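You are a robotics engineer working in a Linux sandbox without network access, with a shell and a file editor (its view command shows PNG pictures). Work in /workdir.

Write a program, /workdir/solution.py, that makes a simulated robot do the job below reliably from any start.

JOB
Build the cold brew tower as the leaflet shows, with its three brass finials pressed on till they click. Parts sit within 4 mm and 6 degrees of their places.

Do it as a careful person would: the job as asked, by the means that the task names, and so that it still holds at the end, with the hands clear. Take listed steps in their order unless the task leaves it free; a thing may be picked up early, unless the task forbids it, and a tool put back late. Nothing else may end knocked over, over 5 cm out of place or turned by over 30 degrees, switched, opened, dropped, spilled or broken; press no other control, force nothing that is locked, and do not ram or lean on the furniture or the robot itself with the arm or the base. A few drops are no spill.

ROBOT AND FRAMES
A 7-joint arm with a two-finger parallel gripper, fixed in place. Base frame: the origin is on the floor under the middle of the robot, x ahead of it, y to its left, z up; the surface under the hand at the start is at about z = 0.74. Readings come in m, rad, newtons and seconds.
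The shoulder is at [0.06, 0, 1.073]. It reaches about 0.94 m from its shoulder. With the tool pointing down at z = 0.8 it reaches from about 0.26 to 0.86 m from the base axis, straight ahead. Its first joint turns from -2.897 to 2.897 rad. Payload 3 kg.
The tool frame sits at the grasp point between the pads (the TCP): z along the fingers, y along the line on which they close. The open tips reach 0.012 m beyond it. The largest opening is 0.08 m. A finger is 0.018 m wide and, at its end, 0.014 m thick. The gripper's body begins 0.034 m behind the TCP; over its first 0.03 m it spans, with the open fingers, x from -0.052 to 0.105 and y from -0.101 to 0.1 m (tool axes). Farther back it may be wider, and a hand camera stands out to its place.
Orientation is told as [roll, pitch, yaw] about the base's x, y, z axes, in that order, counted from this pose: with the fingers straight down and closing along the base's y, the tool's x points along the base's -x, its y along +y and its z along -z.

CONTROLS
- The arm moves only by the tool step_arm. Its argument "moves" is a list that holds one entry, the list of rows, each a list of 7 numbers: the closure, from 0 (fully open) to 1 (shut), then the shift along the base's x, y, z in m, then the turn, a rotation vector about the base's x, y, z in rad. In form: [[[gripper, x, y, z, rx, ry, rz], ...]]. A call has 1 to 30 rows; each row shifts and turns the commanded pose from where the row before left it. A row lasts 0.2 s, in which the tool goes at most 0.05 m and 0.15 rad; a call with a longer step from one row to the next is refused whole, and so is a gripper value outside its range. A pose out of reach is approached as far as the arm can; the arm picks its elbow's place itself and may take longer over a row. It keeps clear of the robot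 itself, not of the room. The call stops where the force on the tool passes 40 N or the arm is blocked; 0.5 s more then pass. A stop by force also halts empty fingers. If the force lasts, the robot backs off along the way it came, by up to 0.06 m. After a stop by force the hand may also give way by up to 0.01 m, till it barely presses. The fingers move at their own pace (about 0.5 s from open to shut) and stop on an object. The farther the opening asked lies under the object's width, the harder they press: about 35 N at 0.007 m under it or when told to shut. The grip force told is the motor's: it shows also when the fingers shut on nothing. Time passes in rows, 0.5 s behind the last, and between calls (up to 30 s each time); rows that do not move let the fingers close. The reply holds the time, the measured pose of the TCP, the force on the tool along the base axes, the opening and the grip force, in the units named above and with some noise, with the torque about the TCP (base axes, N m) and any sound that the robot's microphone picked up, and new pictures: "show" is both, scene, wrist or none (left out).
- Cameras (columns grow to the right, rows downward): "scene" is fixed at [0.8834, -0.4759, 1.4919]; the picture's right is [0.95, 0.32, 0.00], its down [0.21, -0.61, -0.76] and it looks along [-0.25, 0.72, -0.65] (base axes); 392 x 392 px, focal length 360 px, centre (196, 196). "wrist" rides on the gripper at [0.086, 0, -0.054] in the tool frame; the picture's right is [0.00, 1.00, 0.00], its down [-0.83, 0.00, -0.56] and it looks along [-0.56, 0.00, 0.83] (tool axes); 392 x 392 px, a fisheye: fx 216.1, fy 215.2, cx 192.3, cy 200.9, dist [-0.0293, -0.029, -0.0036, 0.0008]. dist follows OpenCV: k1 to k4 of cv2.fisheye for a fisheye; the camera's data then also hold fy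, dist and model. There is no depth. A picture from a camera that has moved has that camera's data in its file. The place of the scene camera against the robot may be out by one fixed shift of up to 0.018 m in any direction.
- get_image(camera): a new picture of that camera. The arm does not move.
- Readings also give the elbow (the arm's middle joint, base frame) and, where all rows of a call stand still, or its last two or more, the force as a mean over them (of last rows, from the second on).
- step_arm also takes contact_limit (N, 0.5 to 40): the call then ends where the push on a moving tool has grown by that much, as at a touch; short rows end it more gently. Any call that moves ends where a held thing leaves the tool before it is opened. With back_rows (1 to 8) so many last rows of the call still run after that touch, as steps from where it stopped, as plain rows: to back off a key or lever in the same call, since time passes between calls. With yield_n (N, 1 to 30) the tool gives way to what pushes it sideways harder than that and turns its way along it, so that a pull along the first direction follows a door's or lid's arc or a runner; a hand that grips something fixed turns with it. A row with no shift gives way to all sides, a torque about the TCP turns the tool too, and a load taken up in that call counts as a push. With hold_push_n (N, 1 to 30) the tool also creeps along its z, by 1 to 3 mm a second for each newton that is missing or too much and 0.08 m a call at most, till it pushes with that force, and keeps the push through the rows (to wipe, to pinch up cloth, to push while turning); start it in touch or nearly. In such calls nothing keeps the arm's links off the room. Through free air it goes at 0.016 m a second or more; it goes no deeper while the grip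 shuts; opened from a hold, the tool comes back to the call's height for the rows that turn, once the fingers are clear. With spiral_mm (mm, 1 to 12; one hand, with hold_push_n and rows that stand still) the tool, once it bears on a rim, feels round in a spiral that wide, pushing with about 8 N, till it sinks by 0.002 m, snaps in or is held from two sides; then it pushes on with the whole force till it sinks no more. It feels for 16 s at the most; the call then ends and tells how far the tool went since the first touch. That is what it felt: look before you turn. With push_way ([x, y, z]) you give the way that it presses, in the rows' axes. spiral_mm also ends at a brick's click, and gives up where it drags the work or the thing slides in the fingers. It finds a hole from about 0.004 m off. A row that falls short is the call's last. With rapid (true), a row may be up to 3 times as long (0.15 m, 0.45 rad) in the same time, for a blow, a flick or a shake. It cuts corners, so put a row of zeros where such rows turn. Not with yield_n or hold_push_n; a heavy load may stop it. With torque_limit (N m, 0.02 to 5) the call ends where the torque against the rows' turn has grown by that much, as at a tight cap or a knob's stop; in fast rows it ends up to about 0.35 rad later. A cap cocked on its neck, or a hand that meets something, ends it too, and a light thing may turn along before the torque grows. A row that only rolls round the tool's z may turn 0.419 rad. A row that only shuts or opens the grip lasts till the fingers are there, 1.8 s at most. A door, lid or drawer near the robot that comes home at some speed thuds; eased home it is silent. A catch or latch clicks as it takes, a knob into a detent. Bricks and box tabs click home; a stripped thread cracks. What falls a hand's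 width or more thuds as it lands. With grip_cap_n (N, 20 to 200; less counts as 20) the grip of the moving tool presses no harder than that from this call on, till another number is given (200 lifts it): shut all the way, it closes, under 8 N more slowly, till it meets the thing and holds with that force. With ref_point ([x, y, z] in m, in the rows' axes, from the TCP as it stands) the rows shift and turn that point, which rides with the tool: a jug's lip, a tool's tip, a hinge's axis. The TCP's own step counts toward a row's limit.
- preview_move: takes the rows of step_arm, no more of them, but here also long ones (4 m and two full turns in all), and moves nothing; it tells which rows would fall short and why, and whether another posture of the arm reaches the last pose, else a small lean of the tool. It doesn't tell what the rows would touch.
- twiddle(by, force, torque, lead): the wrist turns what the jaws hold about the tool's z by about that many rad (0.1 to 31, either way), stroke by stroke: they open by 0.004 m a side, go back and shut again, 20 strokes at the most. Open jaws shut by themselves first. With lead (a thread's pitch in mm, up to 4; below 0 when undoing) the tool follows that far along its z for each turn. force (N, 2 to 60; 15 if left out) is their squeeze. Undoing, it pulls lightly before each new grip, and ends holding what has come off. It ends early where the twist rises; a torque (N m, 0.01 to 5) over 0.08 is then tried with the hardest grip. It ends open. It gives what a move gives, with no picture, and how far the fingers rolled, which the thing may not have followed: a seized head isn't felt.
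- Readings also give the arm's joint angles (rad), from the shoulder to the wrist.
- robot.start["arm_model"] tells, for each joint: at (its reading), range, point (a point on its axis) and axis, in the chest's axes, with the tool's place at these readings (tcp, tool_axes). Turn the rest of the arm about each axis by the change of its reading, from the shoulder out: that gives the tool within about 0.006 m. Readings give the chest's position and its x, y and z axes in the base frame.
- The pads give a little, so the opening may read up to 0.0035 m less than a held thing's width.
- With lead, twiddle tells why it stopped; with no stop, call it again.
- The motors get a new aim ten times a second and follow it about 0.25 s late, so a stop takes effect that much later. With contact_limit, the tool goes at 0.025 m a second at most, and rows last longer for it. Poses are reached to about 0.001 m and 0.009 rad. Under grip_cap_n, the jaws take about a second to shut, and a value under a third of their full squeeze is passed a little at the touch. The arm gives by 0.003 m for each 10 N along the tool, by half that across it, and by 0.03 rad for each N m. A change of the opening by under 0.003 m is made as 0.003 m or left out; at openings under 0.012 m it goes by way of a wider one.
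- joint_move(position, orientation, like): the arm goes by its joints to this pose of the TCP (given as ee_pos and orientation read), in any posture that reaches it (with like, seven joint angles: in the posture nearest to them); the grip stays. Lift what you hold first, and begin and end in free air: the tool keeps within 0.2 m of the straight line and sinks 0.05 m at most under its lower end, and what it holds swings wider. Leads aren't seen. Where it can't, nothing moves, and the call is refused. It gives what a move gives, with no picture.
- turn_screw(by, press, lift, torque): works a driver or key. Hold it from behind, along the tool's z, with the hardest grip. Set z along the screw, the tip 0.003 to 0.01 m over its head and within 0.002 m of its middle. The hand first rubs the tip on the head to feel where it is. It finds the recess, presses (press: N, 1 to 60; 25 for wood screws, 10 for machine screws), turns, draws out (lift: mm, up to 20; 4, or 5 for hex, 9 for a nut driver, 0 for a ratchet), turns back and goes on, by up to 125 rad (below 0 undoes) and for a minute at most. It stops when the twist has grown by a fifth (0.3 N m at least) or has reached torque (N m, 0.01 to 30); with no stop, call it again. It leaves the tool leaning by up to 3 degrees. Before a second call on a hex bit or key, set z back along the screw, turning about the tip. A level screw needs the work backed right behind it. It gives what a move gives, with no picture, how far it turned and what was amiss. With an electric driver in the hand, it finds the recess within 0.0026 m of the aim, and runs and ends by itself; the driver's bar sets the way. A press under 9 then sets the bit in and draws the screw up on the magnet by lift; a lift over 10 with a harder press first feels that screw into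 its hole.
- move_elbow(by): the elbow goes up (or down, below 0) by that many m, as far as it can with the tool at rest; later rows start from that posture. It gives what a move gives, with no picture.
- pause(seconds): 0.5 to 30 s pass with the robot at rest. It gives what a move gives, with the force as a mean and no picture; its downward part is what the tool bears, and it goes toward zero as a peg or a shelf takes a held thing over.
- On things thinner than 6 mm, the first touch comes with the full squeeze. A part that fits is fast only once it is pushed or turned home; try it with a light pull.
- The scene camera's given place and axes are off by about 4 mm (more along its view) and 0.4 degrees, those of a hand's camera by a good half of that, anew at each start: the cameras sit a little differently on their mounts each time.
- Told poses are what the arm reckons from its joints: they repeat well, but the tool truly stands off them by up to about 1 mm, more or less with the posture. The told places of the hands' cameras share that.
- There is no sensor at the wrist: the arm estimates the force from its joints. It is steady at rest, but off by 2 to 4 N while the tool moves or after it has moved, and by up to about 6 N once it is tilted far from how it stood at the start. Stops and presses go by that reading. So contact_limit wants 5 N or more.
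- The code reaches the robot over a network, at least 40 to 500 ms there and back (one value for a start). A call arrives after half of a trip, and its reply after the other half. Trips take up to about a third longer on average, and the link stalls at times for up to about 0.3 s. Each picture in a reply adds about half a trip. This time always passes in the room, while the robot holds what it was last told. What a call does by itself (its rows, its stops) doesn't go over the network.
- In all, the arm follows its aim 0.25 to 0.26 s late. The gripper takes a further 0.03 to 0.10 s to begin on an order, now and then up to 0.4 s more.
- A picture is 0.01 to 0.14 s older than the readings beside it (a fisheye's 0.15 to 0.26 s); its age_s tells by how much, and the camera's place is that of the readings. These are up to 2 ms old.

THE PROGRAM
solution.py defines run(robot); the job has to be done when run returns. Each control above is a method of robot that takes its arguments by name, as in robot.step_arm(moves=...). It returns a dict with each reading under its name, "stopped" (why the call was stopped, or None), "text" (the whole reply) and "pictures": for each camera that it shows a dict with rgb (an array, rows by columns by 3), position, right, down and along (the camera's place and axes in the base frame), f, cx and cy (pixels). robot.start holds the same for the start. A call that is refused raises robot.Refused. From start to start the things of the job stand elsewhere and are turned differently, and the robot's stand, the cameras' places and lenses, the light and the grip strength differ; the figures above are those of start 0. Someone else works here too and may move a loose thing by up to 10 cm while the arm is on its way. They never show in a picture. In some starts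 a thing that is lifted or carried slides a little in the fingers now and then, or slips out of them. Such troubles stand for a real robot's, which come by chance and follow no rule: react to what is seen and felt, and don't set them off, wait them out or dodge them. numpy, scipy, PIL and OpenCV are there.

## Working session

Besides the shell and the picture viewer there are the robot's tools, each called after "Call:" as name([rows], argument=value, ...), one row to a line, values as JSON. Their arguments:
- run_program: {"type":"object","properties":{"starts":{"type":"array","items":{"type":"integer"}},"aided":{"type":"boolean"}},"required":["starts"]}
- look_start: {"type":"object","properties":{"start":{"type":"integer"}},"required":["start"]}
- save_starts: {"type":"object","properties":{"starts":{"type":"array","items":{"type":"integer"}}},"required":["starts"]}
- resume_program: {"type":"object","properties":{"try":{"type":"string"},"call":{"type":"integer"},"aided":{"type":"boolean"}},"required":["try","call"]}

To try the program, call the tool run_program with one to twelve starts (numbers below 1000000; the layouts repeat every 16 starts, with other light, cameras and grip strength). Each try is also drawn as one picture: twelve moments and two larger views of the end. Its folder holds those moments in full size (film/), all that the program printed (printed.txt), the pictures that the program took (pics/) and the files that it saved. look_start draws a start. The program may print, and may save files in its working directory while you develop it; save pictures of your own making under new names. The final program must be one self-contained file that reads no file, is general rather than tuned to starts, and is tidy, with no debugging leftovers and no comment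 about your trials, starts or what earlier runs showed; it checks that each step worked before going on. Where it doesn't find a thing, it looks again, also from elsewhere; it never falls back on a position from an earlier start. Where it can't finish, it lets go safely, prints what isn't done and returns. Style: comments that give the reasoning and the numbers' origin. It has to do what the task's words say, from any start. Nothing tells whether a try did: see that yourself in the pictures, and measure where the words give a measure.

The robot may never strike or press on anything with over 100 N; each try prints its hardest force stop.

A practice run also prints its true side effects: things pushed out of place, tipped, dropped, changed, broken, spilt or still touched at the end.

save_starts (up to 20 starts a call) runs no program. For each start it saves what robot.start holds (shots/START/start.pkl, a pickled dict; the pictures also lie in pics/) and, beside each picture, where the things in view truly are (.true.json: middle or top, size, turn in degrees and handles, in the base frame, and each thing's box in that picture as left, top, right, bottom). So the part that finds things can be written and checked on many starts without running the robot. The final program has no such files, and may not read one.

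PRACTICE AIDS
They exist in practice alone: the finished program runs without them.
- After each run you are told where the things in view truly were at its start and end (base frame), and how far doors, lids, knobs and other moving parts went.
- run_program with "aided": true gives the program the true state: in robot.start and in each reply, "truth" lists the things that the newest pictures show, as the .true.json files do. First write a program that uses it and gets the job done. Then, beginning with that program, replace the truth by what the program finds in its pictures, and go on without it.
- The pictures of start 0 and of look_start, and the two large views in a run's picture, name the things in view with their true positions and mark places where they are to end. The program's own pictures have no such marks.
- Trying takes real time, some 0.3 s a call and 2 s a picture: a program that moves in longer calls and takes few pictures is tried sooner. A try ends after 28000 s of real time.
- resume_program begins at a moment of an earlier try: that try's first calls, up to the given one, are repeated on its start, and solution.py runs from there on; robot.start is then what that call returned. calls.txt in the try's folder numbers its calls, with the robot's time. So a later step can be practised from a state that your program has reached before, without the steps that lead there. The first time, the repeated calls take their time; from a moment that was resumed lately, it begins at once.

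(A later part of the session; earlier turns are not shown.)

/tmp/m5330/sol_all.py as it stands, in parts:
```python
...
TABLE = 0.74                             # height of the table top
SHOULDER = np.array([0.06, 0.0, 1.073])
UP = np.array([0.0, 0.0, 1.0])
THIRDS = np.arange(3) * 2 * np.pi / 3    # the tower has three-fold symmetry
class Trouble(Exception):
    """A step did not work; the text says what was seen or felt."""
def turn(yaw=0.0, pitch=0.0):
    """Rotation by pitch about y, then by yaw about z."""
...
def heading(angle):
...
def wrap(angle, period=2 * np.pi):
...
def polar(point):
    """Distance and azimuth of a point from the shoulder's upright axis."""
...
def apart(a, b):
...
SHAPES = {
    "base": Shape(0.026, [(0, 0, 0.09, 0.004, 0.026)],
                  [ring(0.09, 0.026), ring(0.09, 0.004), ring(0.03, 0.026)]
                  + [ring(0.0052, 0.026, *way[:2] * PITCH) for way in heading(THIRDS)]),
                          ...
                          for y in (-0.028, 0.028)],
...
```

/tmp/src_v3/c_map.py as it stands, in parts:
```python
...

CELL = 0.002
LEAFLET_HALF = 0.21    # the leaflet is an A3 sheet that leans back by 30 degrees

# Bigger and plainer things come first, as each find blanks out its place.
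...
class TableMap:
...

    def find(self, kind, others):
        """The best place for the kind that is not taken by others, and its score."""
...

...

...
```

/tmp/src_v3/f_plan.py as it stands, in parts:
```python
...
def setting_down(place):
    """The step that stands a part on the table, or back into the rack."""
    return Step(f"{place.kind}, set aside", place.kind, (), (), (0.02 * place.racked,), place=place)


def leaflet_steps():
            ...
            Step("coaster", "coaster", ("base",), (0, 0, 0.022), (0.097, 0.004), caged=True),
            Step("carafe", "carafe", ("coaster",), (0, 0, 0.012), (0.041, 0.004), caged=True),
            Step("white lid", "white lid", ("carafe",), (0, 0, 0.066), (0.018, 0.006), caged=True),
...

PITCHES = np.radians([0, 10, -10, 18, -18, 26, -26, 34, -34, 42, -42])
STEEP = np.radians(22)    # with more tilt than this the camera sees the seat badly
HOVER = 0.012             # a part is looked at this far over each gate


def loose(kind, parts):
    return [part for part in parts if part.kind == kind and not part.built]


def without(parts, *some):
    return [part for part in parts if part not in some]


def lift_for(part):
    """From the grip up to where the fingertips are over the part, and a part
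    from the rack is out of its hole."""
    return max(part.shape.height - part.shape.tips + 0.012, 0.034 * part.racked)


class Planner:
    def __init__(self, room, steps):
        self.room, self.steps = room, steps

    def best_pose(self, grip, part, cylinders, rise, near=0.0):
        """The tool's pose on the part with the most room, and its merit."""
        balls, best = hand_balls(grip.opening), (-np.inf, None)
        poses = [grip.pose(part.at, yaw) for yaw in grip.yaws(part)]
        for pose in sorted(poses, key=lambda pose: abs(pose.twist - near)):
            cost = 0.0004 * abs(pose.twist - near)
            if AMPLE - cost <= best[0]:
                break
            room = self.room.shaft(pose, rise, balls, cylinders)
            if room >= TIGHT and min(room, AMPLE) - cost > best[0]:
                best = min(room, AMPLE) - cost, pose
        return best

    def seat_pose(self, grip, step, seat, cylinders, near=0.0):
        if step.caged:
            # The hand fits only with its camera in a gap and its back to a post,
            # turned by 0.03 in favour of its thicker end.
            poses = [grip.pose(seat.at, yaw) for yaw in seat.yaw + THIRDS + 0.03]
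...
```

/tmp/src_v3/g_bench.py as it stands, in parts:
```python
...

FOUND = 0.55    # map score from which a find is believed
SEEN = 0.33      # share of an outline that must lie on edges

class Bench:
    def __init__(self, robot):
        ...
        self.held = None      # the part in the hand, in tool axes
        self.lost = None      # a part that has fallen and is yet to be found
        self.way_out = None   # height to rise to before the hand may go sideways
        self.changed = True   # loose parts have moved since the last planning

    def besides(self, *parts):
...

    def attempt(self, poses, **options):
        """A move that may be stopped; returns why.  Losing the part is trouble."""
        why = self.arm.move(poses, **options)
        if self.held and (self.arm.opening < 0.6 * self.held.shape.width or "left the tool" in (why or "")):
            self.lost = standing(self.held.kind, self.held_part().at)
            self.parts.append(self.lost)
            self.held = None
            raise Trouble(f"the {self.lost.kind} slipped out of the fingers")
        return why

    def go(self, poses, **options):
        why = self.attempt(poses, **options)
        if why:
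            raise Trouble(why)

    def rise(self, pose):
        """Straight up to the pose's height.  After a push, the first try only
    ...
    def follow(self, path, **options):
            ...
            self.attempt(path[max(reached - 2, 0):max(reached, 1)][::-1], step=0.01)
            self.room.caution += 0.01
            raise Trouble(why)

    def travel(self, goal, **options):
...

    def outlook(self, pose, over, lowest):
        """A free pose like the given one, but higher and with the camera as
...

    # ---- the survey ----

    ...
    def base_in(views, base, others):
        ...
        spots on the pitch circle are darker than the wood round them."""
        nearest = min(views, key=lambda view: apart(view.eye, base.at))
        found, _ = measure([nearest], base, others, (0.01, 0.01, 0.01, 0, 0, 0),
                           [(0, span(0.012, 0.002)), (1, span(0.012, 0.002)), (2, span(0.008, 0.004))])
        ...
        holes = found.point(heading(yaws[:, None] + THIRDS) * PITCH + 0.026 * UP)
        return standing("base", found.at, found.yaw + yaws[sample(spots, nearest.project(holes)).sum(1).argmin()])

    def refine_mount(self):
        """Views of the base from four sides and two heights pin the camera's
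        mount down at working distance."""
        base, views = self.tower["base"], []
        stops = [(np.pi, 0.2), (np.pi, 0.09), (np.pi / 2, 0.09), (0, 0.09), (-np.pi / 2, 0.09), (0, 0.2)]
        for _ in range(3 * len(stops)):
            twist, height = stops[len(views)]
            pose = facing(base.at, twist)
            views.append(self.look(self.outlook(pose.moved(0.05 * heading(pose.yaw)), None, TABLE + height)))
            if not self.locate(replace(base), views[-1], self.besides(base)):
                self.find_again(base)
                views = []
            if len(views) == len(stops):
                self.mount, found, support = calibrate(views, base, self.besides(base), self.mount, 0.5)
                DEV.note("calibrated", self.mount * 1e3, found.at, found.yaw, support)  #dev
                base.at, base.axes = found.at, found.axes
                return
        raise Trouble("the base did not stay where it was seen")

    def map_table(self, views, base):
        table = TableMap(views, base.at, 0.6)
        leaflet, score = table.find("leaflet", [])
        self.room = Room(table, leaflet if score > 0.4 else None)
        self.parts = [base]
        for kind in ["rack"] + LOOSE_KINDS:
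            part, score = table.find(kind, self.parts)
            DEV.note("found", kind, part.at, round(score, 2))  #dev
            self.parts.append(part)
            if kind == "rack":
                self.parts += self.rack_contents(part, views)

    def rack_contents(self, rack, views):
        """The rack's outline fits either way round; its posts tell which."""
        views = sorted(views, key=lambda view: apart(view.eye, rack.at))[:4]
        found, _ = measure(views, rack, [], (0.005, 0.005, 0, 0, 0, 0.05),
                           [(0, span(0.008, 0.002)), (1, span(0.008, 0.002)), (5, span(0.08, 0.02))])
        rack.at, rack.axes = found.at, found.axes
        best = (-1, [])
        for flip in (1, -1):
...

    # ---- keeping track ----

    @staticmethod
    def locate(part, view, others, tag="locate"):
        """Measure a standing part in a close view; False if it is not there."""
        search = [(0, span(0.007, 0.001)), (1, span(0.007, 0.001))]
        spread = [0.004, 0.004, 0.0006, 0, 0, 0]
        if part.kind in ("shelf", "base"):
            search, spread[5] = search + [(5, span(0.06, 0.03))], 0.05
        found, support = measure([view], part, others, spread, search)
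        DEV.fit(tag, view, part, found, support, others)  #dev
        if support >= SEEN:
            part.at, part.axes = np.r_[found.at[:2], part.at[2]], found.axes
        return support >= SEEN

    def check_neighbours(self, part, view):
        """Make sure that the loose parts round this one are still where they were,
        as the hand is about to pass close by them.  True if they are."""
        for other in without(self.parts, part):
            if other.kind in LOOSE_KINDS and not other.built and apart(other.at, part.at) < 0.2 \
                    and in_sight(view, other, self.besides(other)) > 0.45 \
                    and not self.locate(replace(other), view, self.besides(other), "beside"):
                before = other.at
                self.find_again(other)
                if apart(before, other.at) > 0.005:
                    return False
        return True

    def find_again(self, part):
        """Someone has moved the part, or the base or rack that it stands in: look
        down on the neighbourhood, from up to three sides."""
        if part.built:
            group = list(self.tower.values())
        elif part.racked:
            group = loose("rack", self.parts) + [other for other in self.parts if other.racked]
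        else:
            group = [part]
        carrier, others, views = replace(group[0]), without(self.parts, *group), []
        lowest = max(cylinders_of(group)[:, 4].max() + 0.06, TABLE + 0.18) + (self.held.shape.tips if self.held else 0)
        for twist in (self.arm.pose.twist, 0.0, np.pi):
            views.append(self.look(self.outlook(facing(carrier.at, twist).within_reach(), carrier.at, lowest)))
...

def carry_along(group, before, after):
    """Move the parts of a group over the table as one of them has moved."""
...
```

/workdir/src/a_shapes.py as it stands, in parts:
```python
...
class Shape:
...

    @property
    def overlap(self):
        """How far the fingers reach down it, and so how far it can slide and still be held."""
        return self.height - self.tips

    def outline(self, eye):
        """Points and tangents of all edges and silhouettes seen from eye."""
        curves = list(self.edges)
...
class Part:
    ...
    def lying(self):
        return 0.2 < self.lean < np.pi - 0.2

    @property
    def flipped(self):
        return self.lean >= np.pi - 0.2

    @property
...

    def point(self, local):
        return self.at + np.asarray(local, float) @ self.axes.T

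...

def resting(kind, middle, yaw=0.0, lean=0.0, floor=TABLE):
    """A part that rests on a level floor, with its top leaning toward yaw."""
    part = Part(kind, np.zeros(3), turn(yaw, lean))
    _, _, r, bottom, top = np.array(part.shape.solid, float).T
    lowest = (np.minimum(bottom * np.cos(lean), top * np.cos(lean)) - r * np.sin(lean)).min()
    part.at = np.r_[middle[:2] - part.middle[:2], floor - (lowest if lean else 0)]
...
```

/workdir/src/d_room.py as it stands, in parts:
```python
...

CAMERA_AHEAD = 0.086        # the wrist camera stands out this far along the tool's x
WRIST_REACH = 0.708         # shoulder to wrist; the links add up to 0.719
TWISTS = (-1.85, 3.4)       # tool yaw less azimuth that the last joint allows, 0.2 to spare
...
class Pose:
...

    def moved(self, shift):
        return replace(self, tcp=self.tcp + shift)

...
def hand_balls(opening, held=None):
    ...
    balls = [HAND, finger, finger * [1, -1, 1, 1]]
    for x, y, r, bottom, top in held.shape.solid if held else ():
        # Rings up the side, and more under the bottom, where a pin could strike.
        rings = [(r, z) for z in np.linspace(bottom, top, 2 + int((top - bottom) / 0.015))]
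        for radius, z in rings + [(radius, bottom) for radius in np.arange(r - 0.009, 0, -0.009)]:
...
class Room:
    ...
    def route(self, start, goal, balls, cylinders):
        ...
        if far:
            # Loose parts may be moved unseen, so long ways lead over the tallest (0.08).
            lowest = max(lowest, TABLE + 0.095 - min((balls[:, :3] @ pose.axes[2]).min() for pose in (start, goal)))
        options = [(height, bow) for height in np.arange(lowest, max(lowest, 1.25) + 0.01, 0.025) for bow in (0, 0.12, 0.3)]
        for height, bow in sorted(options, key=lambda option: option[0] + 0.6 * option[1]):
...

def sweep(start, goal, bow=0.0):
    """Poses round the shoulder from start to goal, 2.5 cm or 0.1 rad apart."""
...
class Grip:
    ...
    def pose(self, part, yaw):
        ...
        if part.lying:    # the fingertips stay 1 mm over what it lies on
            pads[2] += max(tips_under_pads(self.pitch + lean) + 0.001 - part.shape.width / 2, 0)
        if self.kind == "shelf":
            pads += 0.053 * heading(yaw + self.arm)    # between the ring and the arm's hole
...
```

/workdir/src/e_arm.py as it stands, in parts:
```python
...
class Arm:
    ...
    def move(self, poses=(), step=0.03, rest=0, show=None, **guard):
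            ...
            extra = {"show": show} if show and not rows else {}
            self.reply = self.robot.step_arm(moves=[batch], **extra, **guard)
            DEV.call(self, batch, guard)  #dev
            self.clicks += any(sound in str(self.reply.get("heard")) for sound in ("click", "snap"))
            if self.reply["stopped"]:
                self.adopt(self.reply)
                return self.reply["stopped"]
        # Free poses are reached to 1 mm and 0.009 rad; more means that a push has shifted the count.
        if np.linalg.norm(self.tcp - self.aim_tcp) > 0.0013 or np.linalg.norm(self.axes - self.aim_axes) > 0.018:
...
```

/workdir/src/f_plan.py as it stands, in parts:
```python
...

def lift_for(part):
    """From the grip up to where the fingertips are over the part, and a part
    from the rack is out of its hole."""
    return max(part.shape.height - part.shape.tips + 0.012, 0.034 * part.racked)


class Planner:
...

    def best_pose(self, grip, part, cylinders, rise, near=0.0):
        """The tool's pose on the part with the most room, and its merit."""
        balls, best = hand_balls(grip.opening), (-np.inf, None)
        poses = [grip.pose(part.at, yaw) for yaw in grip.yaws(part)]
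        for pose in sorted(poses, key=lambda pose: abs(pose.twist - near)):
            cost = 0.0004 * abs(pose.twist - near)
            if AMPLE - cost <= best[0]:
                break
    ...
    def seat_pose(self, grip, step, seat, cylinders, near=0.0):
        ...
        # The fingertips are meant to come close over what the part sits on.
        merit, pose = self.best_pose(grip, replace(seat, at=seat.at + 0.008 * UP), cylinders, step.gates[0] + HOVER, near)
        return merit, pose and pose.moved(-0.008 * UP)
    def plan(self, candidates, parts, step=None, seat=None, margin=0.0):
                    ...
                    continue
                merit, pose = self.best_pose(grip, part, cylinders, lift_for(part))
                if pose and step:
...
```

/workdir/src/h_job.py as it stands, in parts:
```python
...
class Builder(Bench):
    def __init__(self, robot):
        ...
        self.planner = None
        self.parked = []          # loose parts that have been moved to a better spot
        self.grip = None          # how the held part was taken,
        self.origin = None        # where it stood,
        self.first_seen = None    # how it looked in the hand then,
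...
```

```bash
cd /workdir && grep -c "out of reach" runs/02[2-6]*/notes.txt | grep -v ":0"; python3 - <<'E'
import re
p='/workdir/src/c_map.py'; s=open(p).read()
a=s.index('    def find(self, kind, others):')
s=s[:a]+'''    def peaks(self, scores, yaws, count):
        """The best few cells, 2 cm apart at least, each with its yaw and score."""
        best, found = np.max(scores, 0), []
        for _ in range(count):
            cell = np.unravel_index(best.argmax(), best.shape)
            found.append((self.cells[cell], yaws[np.argmax([score[cell] for score in scores])], best[cell]))
            best[self.room([(*self.cells[cell][:2], 0.02, 0, 0)]) < 0] = -np.inf
        return found

    def places(self, kind, others, count, yaws=None):
        """The likeliest places for the kind that are not taken by others, with their scores."""
        yaws = np.arange(0, PERIODS.get(kind, 0.1), 0.2) if yaws is None else yaws
        allowed = self.room(cylinders_of(others)) > SHAPES[kind].solid[0][2] - 0.005
        scores = [self.score(kind, yaw) * allowed for yaw in yaws]
        return [(resting(kind, cell, yaw), score) for cell, yaw, score in self.peaks(scores, yaws, count)]

    def find(self, kind, others):
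        """The best place for the kind, and its score."""
        best = self.places(kind, others, 1)[0]
        return self.places(kind, others, 1, best[0].yaw + span(0.09, 0.03))[0] if kind in PERIODS else best

    def rods(self, kind, others, count):
        """Where the newest view shows two parallel edges, as far apart as the
        sides of the kind when it lies on the table."""
        view, shape = self.views[-1][0], SHAPES[kind]
        _, _, r, bottom, top = shape.walls[0]
        axis = self.cells + (resting(kind, SHOULDER, 0, shape.lies).middle[2] - TABLE) * UP
        tall = cylinders_of(other for other in others if other.shape.height > 0.05) + [0, 0, 0.003, 0, 0.003]
        seen = view.shows(view.project(axis)) & ~np.array([hidden(row, view.eye, tall) for row in axis])
        yaws, scores = np.arange(60) * np.pi / 60, []
        for fan in yaws.reshape(-1, 5):    # an edge's direction need only be right to 0.1 rad
            across = np.cross(heading(fan[2]), axis - view.eye)
            across *= r / np.linalg.norm(across, axis=-1, keepdims=True)
            left, right = view.project(axis + across), view.project(axis - across)
            normal = (left - right) / (np.linalg.norm(left - right, axis=-1, keepdims=True) + 1e-9)
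            both = np.sqrt(view.evidence(left, normal) * view.evidence(right, normal)) * seen
            scores += [box_mean(both, yaw, np.array([-0.5, 0.5]) * (top - bottom), (-0.0011, 0.0011)) for yaw in fan]
        offset = (shape.height - top - bottom) / 2
        return [resting(kind, cell + offset * heading(way), way, shape.lies)
                for cell, yaw, _ in self.peaks(scores, yaws, count) for way in (yaw, yaw + np.pi)]


def fit_standing(views, part, others, reach):
    """Measure a part that stands on a known floor, so far from where it is believed."""
    turns = part.kind in PERIODS
    search = [(0, span(reach, 0.002)), (1, span(reach, 0.002))] + [(5, span(0.12, 0.04))] * turns
    return measure(views, part, others, (0.01, 0.01, 0.0006, 0, 0, 0.1 * turns), search)


def fit_lying(views, part, others):
    """Measure a part that lies flat; its ends are known less well than its sides."""
    search = [(0, span(0.3 * part.shape.height, 0.002)), (1, span(0.004, 0.002)), (5, span(0.002, 0.002) / part.shape.height)]
    return measure(views, part, others, (0.02, 0.004, 0.0006, 0, 0, 0.2), search, turn(part.yaw), part.middle)


def fit_propped(views, part, others):
    """Measure a rod that only seems to lie flat in the newest view.  It may be
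    anywhere in the plane of sight, as on the base or against the rack."""
    along, sight = part.axes[:, 2], views[-1].eye - part.middle
    across = np.cross(sight, along) / np.linalg.norm(np.cross(sight, along))
    part = replace(part, at=part.at + 0.03 * sight / sight[2])
    search = [(0, span(0.032, 0.004)), (2, span(0.032, 0.004)), (4, span(0.6, 0.05))]
    found, support = measure(views, part, others, (0.03, 0.004, 0.03, 0, 0.5, 0.1), search,
                             np.c_[along, across, np.cross(along, across)], part.middle)
    return replace(found, axes=turn(np.arctan2(found.axes[1, 2], found.axes[0, 2]), found.lean)), support


def recognise(views, part, others, middle, reach, guesses):
    """The pose of the part that puts most of its outline on edges, and the share
    that does.  Guesses are tried, and what the map shows round the middle."""
    table, shape = TableMap(views, middle, reach), part.shape
    fits = [fit_lying(views, guess, others) if guess.lying else fit_standing(views, guess, others, 0.016) for guess in guesses]
    for place, _ in table.places(part.kind, others, 3):
        yaw = part.yaw + wrap(place.yaw - part.yaw, PERIODS[part.kind]) if part.kind in PERIODS else 0.0
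        fits.append(fit_standing(views, replace(place, axes=turn(yaw), shape=shape), others, 0.008))
        if part.kind == "finial":    # it is as broad as long, so its colour shows it either way
            fits += [fit_lying(views, resting("finial", place.at, way, shape.lies), others) for way in np.arange(8) * np.pi / 4]
    rods = table.rods(part.kind, others, 3) if shape.lies and part.kind != "finial" else []
    fits += [fit_lying(views, rod, others) for rod in rods]
    propped = [fit_propped(views, rod, others) for rod in rods if len(views) > 1]

    def merit(fit, handicap):
        points = sum(len(visible_outline(view, fit[0], others)[0]) for view in views)
        return (fit[1] - handicap - SEEN) * points

    # More freedom always fits a little better, so it has to win clearly.
    rated = [(merit(fit, 0.0), fit) for fit in fits] + [(merit(fit, 0.08), fit) for fit in propped]
    DEV.rated(rated)  #dev
    return max(rated, key=lambda rating: rating[0])[1]
'''
s=s.replace('''CELL = 0.002
''','''CELL = 0.002
SEEN = 0.33            # share of an outline that must lie on edges; chance gives up to 0.27
''')
open(p,'w').write(s)
E
cat dev/t7.py; python3 - <<'E'
import json,glob
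for f in sorted(glob.glob('/workdir/runs/025_start62/pics/*wrist.json'))[-28:]:
    print(f[-14:-11],[round(x,2) for x in json.load(open(f))['position']],end='; ')
E
```

```text
runs/026_start43/notes.txt:37
"""base_in + calibrate on the saved surveys"""
from ld import *
TR={'024_start46':(.485,.369,-46),'024_start47':(.438,.368,-45)}
for d in sorted(glob.glob('runs/009*')+glob.glob('runs/02[34]*')):
    V=[loadview(f) for f in sorted(glob.glob(d+'/pics/*wrist.png'))[1:16 if '009' not in d else 11]]
    if os.path.exists(d+'/log.json'):
        t=[t for t in json.load(open(d+'/log.json'))['truth'] if 'base' in t['name']][0]; T=(*t['centre'][:2],[v for k,v in t.items() if 'yaw' in k or 'turn' in k][0])
    elif d[5:] in TR: T=TR[d[5:]]
    else:
        p=pickle.load(open(d+'/states.pkl','rb'))['walnut post 1']['parts'][0]; p=Part(*p); T=(*p.at[:2],np.degrees(p.yaw)-90)
    base,_=TableMap(V,np.array(T),0.2).find('base',[])
    middle=base.point([[0,0,.026]]); near=[v for v in V if apart(v.eye,base.at)<.27 and v.shows(v.project(middle))[0]]
    b=Bench.base_in(near,base,[]); m,c,sup=calibrate(near,b,[],np.zeros(7),1.)
    print(d[5:],len(near),'err',(b.at[:2]-T[:2])*1e3,'%.1f'%np.degrees(wrap(b.yaw-np.radians(T[2]+90),THIRDS[1])),(c.at[:2]-T[:2])*1e3,'%.1f sup %.2f'%(np.degrees(wrap(c.yaw-np.radians(T[2]+90),THIRDS[1])),sup),m*1e3)
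080 [0.41, 0.44, 0.98]; 081 [0.47, 0.5, 1.01]; 082 [0.43, 0.44, 0.98]; 083 [0.48, 0.5, 1.02]; 085 [0.43, 0.44, 0.98]; 086 [0.49, 0.5, 1.02]; 087 [0.43, 0.44, 0.98]; 088 [0.49, 0.5, 1.02]; 090 [0.43, 0.44, 0.98]; 091 [0.49, 0.5, 1.02]; 092 [0.43, 0.44, 0.98]; 094 [0.49, 0.5, 1.02]; 095 [0.43, 0.44, 0.98]; 096 [0.49, 0.5, 1.02]; 097 [0.43, 0.44, 0.98]; 098 [0.49, 0.5, 1.02]; 100 [0.43, 0.44, 0.98]; 101 [0.49, 0.5, 1.02]; 102 [0.43, 0.44, 0.98]; 103 [0.49, 0.5, 1.02]; 104 [0.43, 0.44, 0.98]; 106 [0.49, 0.5, 1.02]; 107 [0.43, 0.44, 0.98]; 108 [0.49, 0.5, 1.02]; 109 [0.43, 0.44, 0.98]; 110 [0.49, 0.5, 1.02]; 112 [0.43, 0.44, 0.98]; 113 [0.49, 0.5, 1.02]; 
```

```bash
cd /workdir && python3 - <<'E'
p='/workdir/src/f_plan.py'; s=open(p).read()
s=s.replace('''"carafe", ("coaster",), (0, 0, 0.012), (0.041, 0.004)''','''"carafe", ("coaster",), (0, 0, 0.012), (0.057, 0.004)''')
s=s.replace('''    """The step that stands a part on the table, or back into the rack."""''','''    """The step that sets a part on the table, or back into the rack."""''')
a=s.index('PITCHES = np.radians(')
s=s[:a]+'''PITCHES = np.radians([0, 10, -10, 18, -18, 26, -26, 34, -34, 42, -42])
ERECTING = np.radians([-45, 45, -60, 60, -75, 75, -85, 85])    # grips that also reach a lying part
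STEEP = np.radians(22)    # with more tilt than this the camera sees the seat badly
HOVER = 0.012             # a part is looked at this far over each gate
# These have a broad, flat foot and room for a tilted hand beside them.  If one
# falls over, it is stood on the table and taken anew, which is more exact.
STANDING_UP = ("beech post", "filter", "carafe", "grounds glass", "water glass")


def loose(kind, parts):
    return [part for part in parts if part.kind == kind and not part.built]


def without(parts, *some):
    return [part for part in parts if part not in some]


def is_at(part, seat, within):
    return np.linalg.norm(part.at - seat.at) < within and not part.lying


def lift_for(part, step, seat):
    """From the grip up to where the fingertips are over the part, and the part is
    free even if it has slid: out of the rack, or out of its seat again."""
    if part.lying:
        return part.shape.width + 0.02
    return part.shape.overlap + 0.012 + 0.022 * part.racked + step.gates[0] * is_at(part, seat, 0.02)


def grips_for(part, step):
    if part.lying and part.kind in STANDING_UP and not step.place:
        return []
    if part.lying:
        return [Grip(part.kind, pitch, lower=lower) for lower in np.arange(0, part.shape.tips, 0.04)
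                for pitch in (*PITCHES[5:], *ERECTING)]
    if step.caged:
        return [Grip(part.kind, 0.0, behind=0.003)]
    return [Grip(part.kind, pitch, arm) for pitch in PITCHES for arm in ((0, np.pi) if part.kind == "shelf" else (0,))]


class Planner:
    def __init__(self, room, steps):
        self.room, self.steps = room, steps

    def best_pose(self, grip, part, cylinders, rise, near=0.0, spare=0.003):
        """The tool's pose on the part with the most room, and its merit.  The
        fingertips are meant to come close over what the part rests on, so the
        room is judged from a little higher."""
        balls, best = hand_balls(grip.opening), (-np.inf, None)
        for pose in sorted(grip.poses(part), key=lambda pose: abs(pose.twist - near)):
            cost = 0.0004 * abs(pose.twist - near)
            if AMPLE - cost <= best[0]:
                break
            room = self.room.shaft(pose.moved(spare * UP), rise, balls, cylinders)
            if room >= TIGHT and min(room, AMPLE) - cost > best[0]:
                best = min(room, AMPLE) - cost, pose
        return best

    def seat_pose(self, grip, step, seat, cylinders, near=0.0):
        if step.caged:
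            # The hand fits only with its camera in a gap and its back to a post,
            # turned by 0.03 in favour of its thicker end.
            poses = [grip.pose(seat, yaw) for yaw in seat.yaw + THIRDS + 0.03]
            return AMPLE, min((pose for pose in poses if pose.possible()), key=lambda pose: abs(pose.twist - 0.3))
        return self.best_pose(grip, seat, cylinders, step.gates[0] + HOVER, near, 0.003 if step.place else 0.008)

    def plan(self, candidates, parts, step, seat, margin=0.0):
        """The best part, grip and pose to take one of the candidates with, such
        that the same grip also serves at the seat.  None if there is none."""
        best = (-np.inf, None)
        for part in candidates:
            cylinders = cylinders_of(without(parts, part)) + [0, 0, margin, 0, margin]
            for grip in grips_for(part, step):
                # Upright grips hold best, a shelf is best held under the camera, and a
                # post that is out of the rack goes first, before it is knocked about.
                cost = 0.008 * abs(grip.pitch) + 0.001 * grip.arm + 0.05 * grip.lower + 0.03 * part.racked
                if AMPLE - cost <= best[0]:
                    continue
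                if step.caged and is_at(part, seat, 0.005):
                    merit, pose = self.seat_pose(grip, step, replace(seat, at=part.at), cylinders)
                else:
                    merit, pose = self.best_pose(grip, part, cylinders, lift_for(part, step, seat))
                if merit - cost > best[0]:
                    merit = min(merit, self.seat_pose(grip, step, seat, cylinders)[0])
                if merit - cost > best[0]:
                    best = merit - cost, (part, grip, pose)
        return best[1]

    def foreseen(self, tower):
        """The tower as it will stand in the end."""
        tower = dict(tower)
        for step in self.steps:
            if step.name not in tower:
                tower[step.name] = step.seat(tower)
        return tower

    def free_spots(self, part, cylinders, size):
        """The roomiest spots within easy reach, near ones first, 4 cm apart."""
        cells = self.room.cells[::10, ::10].reshape(-1, 3)
        gaps = (np.hypot(*(cells[:, None, :2] - cylinders[:, :2]).T) - cylinders[:, 2:3]).min(0)
        room = np.min([gaps, self.room.from_edge(cells) - 0.02, self.room.from_leaflet(cells)], 0) - size
        reach = np.hypot(*(cells - SHOULDER)[:, :2].T)
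        merit = np.minimum(room, 0.07) - 0.03 * np.hypot(*(cells - part.at)[:, :2].T)
        usable, spots = np.flatnonzero((room > 0.015) & (reach > 0.38) & (reach < 0.74)), []
        for cell in cells[usable[np.argsort(-merit[usable])]]:
            if len(spots) < 25 and all(apart(cell, spot) > 0.039 for spot in spots):
                spots.append(cell)
        return spots

    def parking(self, part, parts, tower):
        """The step that moves the part to a spot where it is easy to take when the
        tower stands; a lying part that cannot be stood up is laid down there.
        None if it cannot be moved."""
        now = cylinders_of(without(parts, part))
        later = np.vstack([now, cylinders_of(self.foreseen(tower).values())])
        grips = grips_for(part, setting_down(part))
        grips = [grip for grip in grips if self.best_pose(grip, part, now, lift_for(part, setting_down(part), part))[1]]
        leans = [0.0] * (not part.lying or part.kind in STANDING_UP) + [part.shape.lies] * int(part.lying)
        for lean in leans if grips else ():
            size = part.shape.height / 2 if lean else np.abs(np.array(part.shape.solid)[:, :3]).sum(1).max()
            turns = np.arange(4) * (np.pi / 2 if lean else np.pi / 6) if lean or part.kind == "shelf" else (0.0,)
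            for cell in self.free_spots(part, later, size):
                for spot in (resting(part.kind, cell, polar(cell)[1] + np.pi + angle, lean) for angle in turns):
                    easy = Grip(part.kind, ERECTING[0] if lean else 0.0)
                    if (self.best_pose(easy, spot, later, 0.06)[0] > 0.008
                            and any(self.best_pose(grip, spot, now, 0.04)[0] > 0.005 for grip in grips)):
                        return setting_down(spot)
        return None

    def clearing(self, parts, tower, parked):
        """A loose part that should be moved now, with the step for that: one that
        could not be taken at its turn, because it has fallen over, is too far for
        an upright grip, behind the tower or hemmed in; or else its neighbour."""
        seats, then = self.foreseen(tower), list(parts)
        for step in (step for step in self.steps if step.name not in tower):
            candidates, seat = loose(step.kind, then), seats[step.name]
            movable = [part for part in then if not (part.built or part.racked or part.kind == "rack" or part in parked)]
            plan = self.plan(candidates, then, step, seat, margin=0.002)
            if plan:
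                awkward = abs(plan[1].pitch) > STEEP and not plan[0].lying
                suspects = [plan[0]] if awkward and plan[0] in movable else []
            else:
                near = sorted(without(movable, *candidates), key=lambda part: apart(part.middle, candidates[0].middle))
                suspects = [part for part in candidates if part in movable] + near[:5]
            for part in suspects:
                if part in candidates or self.frees(part, candidates, then, step, seat):
                    if parking := self.parking(part, parts, tower):
                        return part, parking
            then = without(then, plan[0] if plan else candidates[0]) + [seat]
        return None

    def frees(self, neighbour, candidates, parts, step, seat):
        """Whether one of the candidates can be taken once the neighbour is gone."""
        if candidates[0].lying:
            step, seat = setting_down(candidates[0]), candidates[0]
        return self.plan(candidates, without(parts, neighbour), step, seat) is not None
'''
open(p,'w').write(s)
E
```

```text
(no output)
```

```bash
cd /workdir && python3 - <<'E'
p='/workdir/src/f_plan.py'; s=open(p).read()
s=s.replace('''    def best_pose(self, grip, part, cylinders, rise, near=0.0, spare=0.003):
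        """The tool's pose on the part with the most room, and its merit.  The
        fingertips are meant to come close over what the part rests on, so the
        room is judged from a little higher."""
        balls, best = hand_balls(grip.opening), (-np.inf, None)
''','''    def best_pose(self, grip, part, cylinders, rise, near=0.0):
        """The tool's pose on the part with the most room, and its merit."""
        balls, best = hand_balls(grip.opening), (-np.inf, None)
        # On the tower and beside a lying part, the fingertips are meant to come
        # close over what the part rests on, so the room is judged from higher up.
        spare = 0.008 * part.built + 0.003 * part.lying
''')
s=s.replace('''step.gates[0] + HOVER, near, 0.003 if step.place else 0.008)''','''step.gates[0] + HOVER, near)''')
s=s.replace('''                if step.caged and is_at(part, seat, 0.005):''','''                if seat.built and is_at(part, seat, 0.005):''')
s=s.replace('''step.gates[0] * is_at(part, seat, 0.02)''','''step.gates[0] * is_at(part, seat, 0.02) * seat.built''')
s=s.replace('''        grips = grips_for(part, setting_down(part))
        grips = [grip for grip in grips if self.best_pose(grip, part, now, lift_for(part, setting_down(part), part))[1]]
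''','''        grips = [grip for grip in grips_for(part, setting_down(part)) if self.best_pose(grip, part, now, lift_for(part))[1]]
''')
s=s.replace('''def lift_for(part, step, seat):
    """From the grip up to where the fingertips are over the part, and the part is
    free even if it has slid: out of the rack, or out of its seat again."""
    if part.lying:
        return part.shape.width + 0.02
    return part.shape.overlap + 0.012 + 0.022 * part.racked + step.gates[0] * is_at(part, seat, 0.02) * seat.built
''','''def lift_for(part):
    """From the grip up to where the fingertips are over the part, and a part from
    the rack is out of its hole even if it has slid."""
    return part.shape.width + 0.02 if part.lying else part.shape.overlap + 0.012 + 0.022 * part.racked
''')
s=s.replace("lift_for(part, step, seat))","lift_for(part))")
s=s.replace('''def is_at(part, seat, within):
    return np.linalg.norm(part.at - seat.at) < within and not part.lying
''','''def is_at(part, seat, within):
    """Whether a loose part stands at its seat on the tower."""
    return seat.built and np.linalg.norm(part.at - seat.at) < within and not part.lying
''')
s=s.replace("if seat.built and is_at(part, seat, 0.005):","if is_at(part, seat, 0.01):")
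open(p,'w').write(s)

p='/workdir/src/e_arm.py'; s=open(p).read()
s=s.replace('''            self.reply = self.robot.step_arm(moves=[batch], **extra, **guard)
''','''            try:
                self.reply = self.robot.step_arm(moves=[batch], **extra, **guard)
            except self.robot.Refused as refusal:
                self.adopt(self.reply)
                return f"refused: {refusal}"
''')
s=s.replace('''            if self.reply["stopped"]:
                self.adopt(self.reply)
                return self.reply["stopped"]
''','''            why = self.reply["stopped"] or next((key for key in self.reply if key.startswith("out of reach")), None)
            if why:
                self.adopt(self.reply)
                return why
''')
open(p,'w').write(s)

p='/workdir/src/d_room.py'; s=open(p).read()
s=s.replace('''            # Loose parts may be moved unseen, so long ways lead over the tallest (0.08).
            lowest = max(lowest, TABLE + 0.095 - min((balls[:, :3] @ pose.axes[2]).min() for pose in (start, goal)))
''','''            lowest = max(lowest, passing_height(start, balls), passing_height(goal, balls))
''')
s=s.replace('''def sweep(start, goal, bow=0.0):''','''def passing_height(pose, balls):
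    """Loose parts may be moved unseen, so long ways lead over the tallest (0.08)."""
    return TABLE + 0.09 - (balls[:, :3] @ pose.axes[2]).min()


def sweep(start, goal, bow=0.0):''')
s=s.replace('''            pads[2] += max(tips_under_pads(self.pitch + lean) + 0.001 - part.shape.width / 2, 0)
''','''            pads[2] = max(pads[2], part.lowest + 0.001 + tips_under_pads(self.pitch + lean))
''')
s=s.replace('''    for x, y, r, bottom, top in held.shape.solid if held else ():
''','''    for x, y, r, bottom, top in held.shape.solid if held else ():
        bottom -= max(held.shape.overlap - 0.02, 0)    # it may have slid by more than a route leaves free
''')
open(p,'w').write(s)

p='/workdir/src/a_shapes.py'; s=open(p).read()
s=s.replace('''    def point(self, local):
''','''    @property
    def lowest(self):
        _, _, r, bottom, top = np.array(self.shape.solid, float).T
        return self.at[2] + (np.minimum(bottom * self.axes[2, 2], top * self.axes[2, 2]) - r * np.sin(self.lean)).min()

    def point(self, local):
''')
a=s.index('    _, _, r, bottom, top = np.array(part.shape.solid, float).T\n    lowest = ')
b=s.index('    return part\n',a)
s=s[:a]+'    part.at = np.r_[middle[:2] - part.middle[:2], floor - (part.lowest if lean else 0)]\n'+s[b:]
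s=s.replace('''def resting(kind, middle, yaw=0.0, lean=0.0, floor=TABLE):
    """A part that rests on a level floor, with its top leaning toward yaw."""''','''def resting(kind, middle, yaw=0.0, lean=0.0, floor=TABLE):
    """A part that rests on a level floor, with its top leaning toward yaw."""''')
s=s.replace('''        return 0.2 < self.lean < np.pi - 0.2

    @property
    def flipped(self):
        return self.lean >= np.pi - 0.2
''','''        return self.lean > 0.3
''')
open(p,'w').write(s)
E
grep -n "flipped" src/*.py
```

```text
(no output)
```

```bash
cd /workdir && grep -h " found " runs/02[3-6]*/notes.txt | sed -E 's/^ *[0-9]+ found (.*) \[.*\] ([0-9.]+)/\1,\2/' | python3 -c "
import sys,collections
T=collections.defaultdict(list)
for l in sys.stdin:
    k,v=l.strip().split(','); T[k].append(float(v))
for k,v in T.items(): print(k,sorted(v)[:6],max(v))"
```

```text
rack [0.67, 0.69, 0.7, 0.72, 0.75, 0.78] 0.84
shelf [0.98, 0.98, 0.98, 0.98, 0.98, 0.98] 1.0
red lid [1.0, 1.0, 1.0, 1.0, 1.0, 1.0] 1.0
blue lid [0.99, 0.99, 1.0, 1.0, 1.0, 1.0] 1.0
coaster [0.95, 0.95, 0.96, 0.96, 0.96, 0.96] 0.98
white lid [1.0, 1.0, 1.0, 1.0, 1.0, 1.0] 1.0
grounds glass [0.85, 1.16, 1.49, 1.58, 1.61, 1.65] 2.0
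water glass [0.65, 0.73, 0.86, 0.88, 0.89, 0.9] 1.33
carafe [0.81, 1.05, 1.3, 1.45, 1.52, 1.52] 2.09
filter [0.98, 0.99, 0.99, 0.99, 0.99, 0.99] 1.0
finial [0.86, 0.86, 0.9, 0.91, 0.92, 0.92] 0.99
```

```bash
cd /workdir && python3 - <<'E'
p='/workdir/src/g_bench.py'; s=open(p).read()
def sub(old,new):
    global s
    assert s.count(old)==1,(s.count(old),old)
    s=s.replace(old,new)
def between(a,b,new):
    global s
    i=s.index(a); j=s.index(b,i) if b else len(s)
    s=s[:i]+new+s[j:]
between('FOUND = 0.55','class Bench','''FOUND = 0.55    # map score from which the base is believed
SURE = 0.42     # share of its outline that a part must show to count as found anew


''')
sub('''        self.lost = None      # a part that has fallen and is yet to be found
''','''        self.haunts = []      # where it comes from and where it is to go
        self.missing = []     # parts that are yet to be found again, each with guesses
''')
between('    def attempt(self','    def go(self','''    def attempt(self, poses, **options):
        """A move that may be stopped; returns why.  Losing the part is trouble."""
        why = self.arm.move(poses, **options)
        if why and "left the tool" in why:
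            # The jaws tell for sure: a sliding post may yet be caught by its pin.
            # With no part held, this is a late word of a loss that they have shown.
            why = self.arm.move(rest=3) or why if self.held else self.arm.move(poses, **options)
        if self.held and self.arm.opening < 0.004:    # the thinnest stem is 0.008
            part, self.held = self.held_part(), None
            under = [top for x, y, r, _, top in cylinders_of(self.parts) if apart(part.at, (x, y)) < r and top < part.at[2] + 0.005]
            self.missing.append((resting(part.kind, part.middle, part.yaw, floor=max(under, default=TABLE)), self.haunts))
            self.arm.jaws(part.shape.width + 0.01)
            raise Trouble(f"the {part.kind} slipped out of the fingers")
        return why

''')
sub('''            self.room.caution += 0.01
            raise Trouble(why)
''','''            if "force" in why or "blocked" in why:
                self.room.caution += 0.01
            self.arm.straighten()
            raise Trouble(why)
''')
between('    def outlook(self','    # ---- the survey','''    def outlook(self, pose, target, lowest, overhead=False):
        """A free pose like the given one, but higher, that has the target in view;
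        None if there is none.  Overhead puts the camera as nearly over it as may
        be: from there, an error in height does not turn into one in position."""
        balls, cylinders = self.balls(), cylinders_of(self.parts)
        options = [(share, lift) for share in (1, 0.7, 0.4, 0)[0 if overhead else 3:] for lift in np.arange(0, 0.3, 0.015)]
        for share, lift in sorted(options, key=lambda option: option[1] - 0.12 * option[0]):
            found = pose.at_height(lowest + lift).moved(share * (target - pose.camera) * [1, 1, 0]).within_reach()
            if found.possible() and found.sees(target) and self.room.clearance(found, balls, cylinders) > 0.01:
                return found
        return None

''')
sub('return standing("base", found.at,','return resting("base", found.at,')
between('    def refine_mount(self','    def rack_contents','''    def refine_mount(self):
        """Views of the base from four sides and two heights pin the camera's
        mount down at working distance."""
        base = self.tower["base"]
        for _ in range(3):
            views = []
            for twist, height in ((np.pi, 0.2), (np.pi, 0.09), (np.pi / 2, 0.09), (0, 0.09), (-np.pi / 2, 0.09), (0, 0.2)):
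                pose = facing(base.at, twist)
                if pose := self.outlook(pose.moved(0.05 * heading(pose.yaw)), base.middle, TABLE + height):
                    views.append(self.look(pose))
                    if not self.is_there(base, views[-1], 0.01):
                        break
            else:
                self.mount, found, support = calibrate(views, base, self.besides(base), self.mount, 0.5)
                DEV.note("calibrated", self.mount * 1e3, found.at, found.yaw, support)  #dev
                base.at, base.axes = found.at, found.axes
                return
        raise Trouble("the base did not stay where it was seen")

    def map_table(self, views, base):
        table = TableMap(views, base.at, 0.6)
        leaflet, score = table.find("leaflet", [])
        self.room = Room(table, leaflet if score > 0.4 else None)
        rack, _ = table.find("rack", [base])
        self.parts = [base, rack, *self.rack_contents(rack, views)]
        for kind in LOOSE_KINDS:
            part, score = table.find(kind, self.parts)
            DEV.note("found", kind, part.at, round(score, 2))  #dev
            if score < 0.8:    # its colour leaves a doubt, so its outline decides
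                part, score = max((fit_standing(nearest_views(views, place)[:3], place, self.parts, 0.008)
                                   for place, _ in table.places(kind, self.parts, 3)), key=lambda fit: fit[1])
                DEV.note("  !! outline", kind, part.at, round(score, 2))  #dev
            if score < SEEN:
                self.missing.append((part, []))
            else:
                self.parts.append(resting(kind, part.at, part.yaw))

''')
sub('''        views = sorted(views, key=lambda view: apart(view.eye, rack.at))[:4]
''','''        views = nearest_views(views, rack)[:4]
''')
sub('''        nearest = min(views, key=lambda view: apart(view.eye, base.at))
''','''        nearest = nearest_views(views, base)[0]
''')
between('    # ---- keeping track ----','def carry_along','''    # ---- keeping track ----

    @staticmethod
    def locate(part, view, others):
        """The part as a close view shows it, and the share of its outline that was found."""
        turns = part.kind in PERIODS or part.lying
        search = [(0, span(0.007, 0.001)), (1, span(0.007, 0.001))] + [(5, span(0.06, 0.03))] * int(turns)
        found, support = measure([view], part, others, (0.004, 0.004, 0.0006, 0, 0, 0.05 * turns), search, pivot=part.middle)
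        DEV.fit("locate", view, part, found, support, others)  #dev
        return replace(found, at=np.r_[found.at[:2], part.at[2]]), support

    def is_there(self, part, view, within, adopt=False):
        """Whether the part is within so much of its believed place.  If not, or if
        told to, it takes the place where it is seen; if it is gone, it is sought."""
        before = part.middle
        found, support = self.locate(part, view, self.besides(part))
        if support < SEEN:
            self.find_again(part)
        elif adopt or apart(before, found.middle) > within:
            part.at, part.axes = found.at, found.axes
        return np.linalg.norm(before - part.middle) < within

    def neighbours_there(self, part, view):
        """Make sure that the loose parts round this one are still where they were,
        as the hand is about to pass close by them."""
        return all(self.is_there(other, view, 0.006) for other in without(self.parts, part)
                   if other.kind in LOOSE_KINDS and not other.built and apart(other.at, part.at) < 0.2
                   and in_sight(view, other, self.besides(other)) > 0.45)

    def search_stops(self, middle):
        """The middle, then rings round it: someone moves a thing by up to 0.1, and
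        a fallen post may roll on to the table's end."""
        stops = np.array([middle + r * heading(angle) for r, count in ((0, 1), (0.1, 3), (0.27, 6), (0.5, 10))
                          for angle in np.arange(count) * 2 * np.pi / count]) * [1, 1, 0] + TABLE * UP
        reach = np.hypot(*(stops - SHOULDER)[:, :2].T)
        return stops[(self.room.from_edge(stops) > -0.05) & (reach > 0.28) & (reach < 1.0)]

    def search(self, part, others, guesses):
        """Look down on one stop after another, from over the tallest loose part,
        until something fits the part's outline and still does from close by."""
        views, doubted = [], []
        for stop in self.search_stops(part.middle):
            if not (pose := self.outlook(facing(stop, 0.0), stop, TABLE + max(part.shape.height + 0.06, 0.21))):
                continue
            views.append(self.look(pose))
            found, support = recognise(views[-3:], part, others, stop, 0.22, guesses)
            DEV.note("again", part.kind, found.middle, "lean %.2f sup %.2f" % (found.lean, support))  #dev
            if support < SEEN or any(apart(found.middle, place) < 0.01 for place in doubted):
                continue
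            # A rod's height shows best from another side, across its length.
            pose = facing(found.middle, wrap(found.yaw + np.pi / 2 - polar(found.middle)[1], np.pi) * found.lying)
            lowest = max(found.lowest + part.shape.height + 0.03, TABLE + 0.1)
            if not (pose := self.outlook(pose, found.middle, lowest, overhead=part.shape.height < 0.1)):
                continue
            views.append(self.look(pose))
            found, _ = recognise(views[-2:], part, others, found.middle, 0.1, [found])
            _, support = self.locate(found, views[-1], others)
            DEV.note("again close", part.kind, found.middle, "lean %.2f yaw %.2f sup %.2f" % (found.lean, found.yaw, support))  #dev
            if support >= SURE:
                return self.base_in(views, found, others) if part.kind == "base" else found
            doubted.append(found.middle)
        raise Trouble(f"the {part.kind} is nowhere to be seen")

    def find_again(self, part, guesses=()):
        """Find a part that has fallen or has been moved.  The tower moves as a whole,
        and so does the rack with what stands in it."""
        group = list(self.tower.values()) if part.built else [part]
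        if part.racked:
            group = loose("rack", self.parts) + [other for other in self.parts if other.racked]
        before = as_one(group) if part.built or part.racked else replace(part)
        found = self.search(before, without(self.parts, *group), [before, *guesses])
        if part.built or part.racked:
            carry_along(group, before, found)
        else:
            part.at, part.axes, part.racked = found.at, found.axes, found.racked
        if part not in self.parts:
            self.parts.append(part)
        if np.linalg.norm(before.middle - found.middle) > 0.01 or found.lying:
            self.changed, self.parked = True, without(self.parked, part)


def nearest_views(views, part):
    return sorted(views, key=lambda view: apart(view.eye, part.at))


''')
sub('''        self.changed = True   # loose parts have moved since the last planning
''','''        self.parked = []      # loose parts that have been moved to a better spot
        self.changed = True   # loose parts have moved since the last planning
''')
open(p,'w').write(s)

p='/workdir/src/d_room.py'; s=open(p).read()
sub('''CAMERA_AHEAD = 0.086        # the wrist camera stands out this far along the tool's x
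''','')
sub('''    def moved(self, shift):
''','''    @property
    def camera(self):
        return self.tcp + self.axes @ [0.086, 0, -0.054]

    def sees(self, point):
        """Whether the point is well inside the wrist picture, which ends at 0.92 rad."""
        sight = (point - self.camera) @ self.axes
        return sight @ [-0.56, 0, 0.83] > np.cos(0.72) * np.linalg.norm(sight)

    def moved(self, shift):
''')
open(p,'w').write(s)
E
```

```text
(no output)
```

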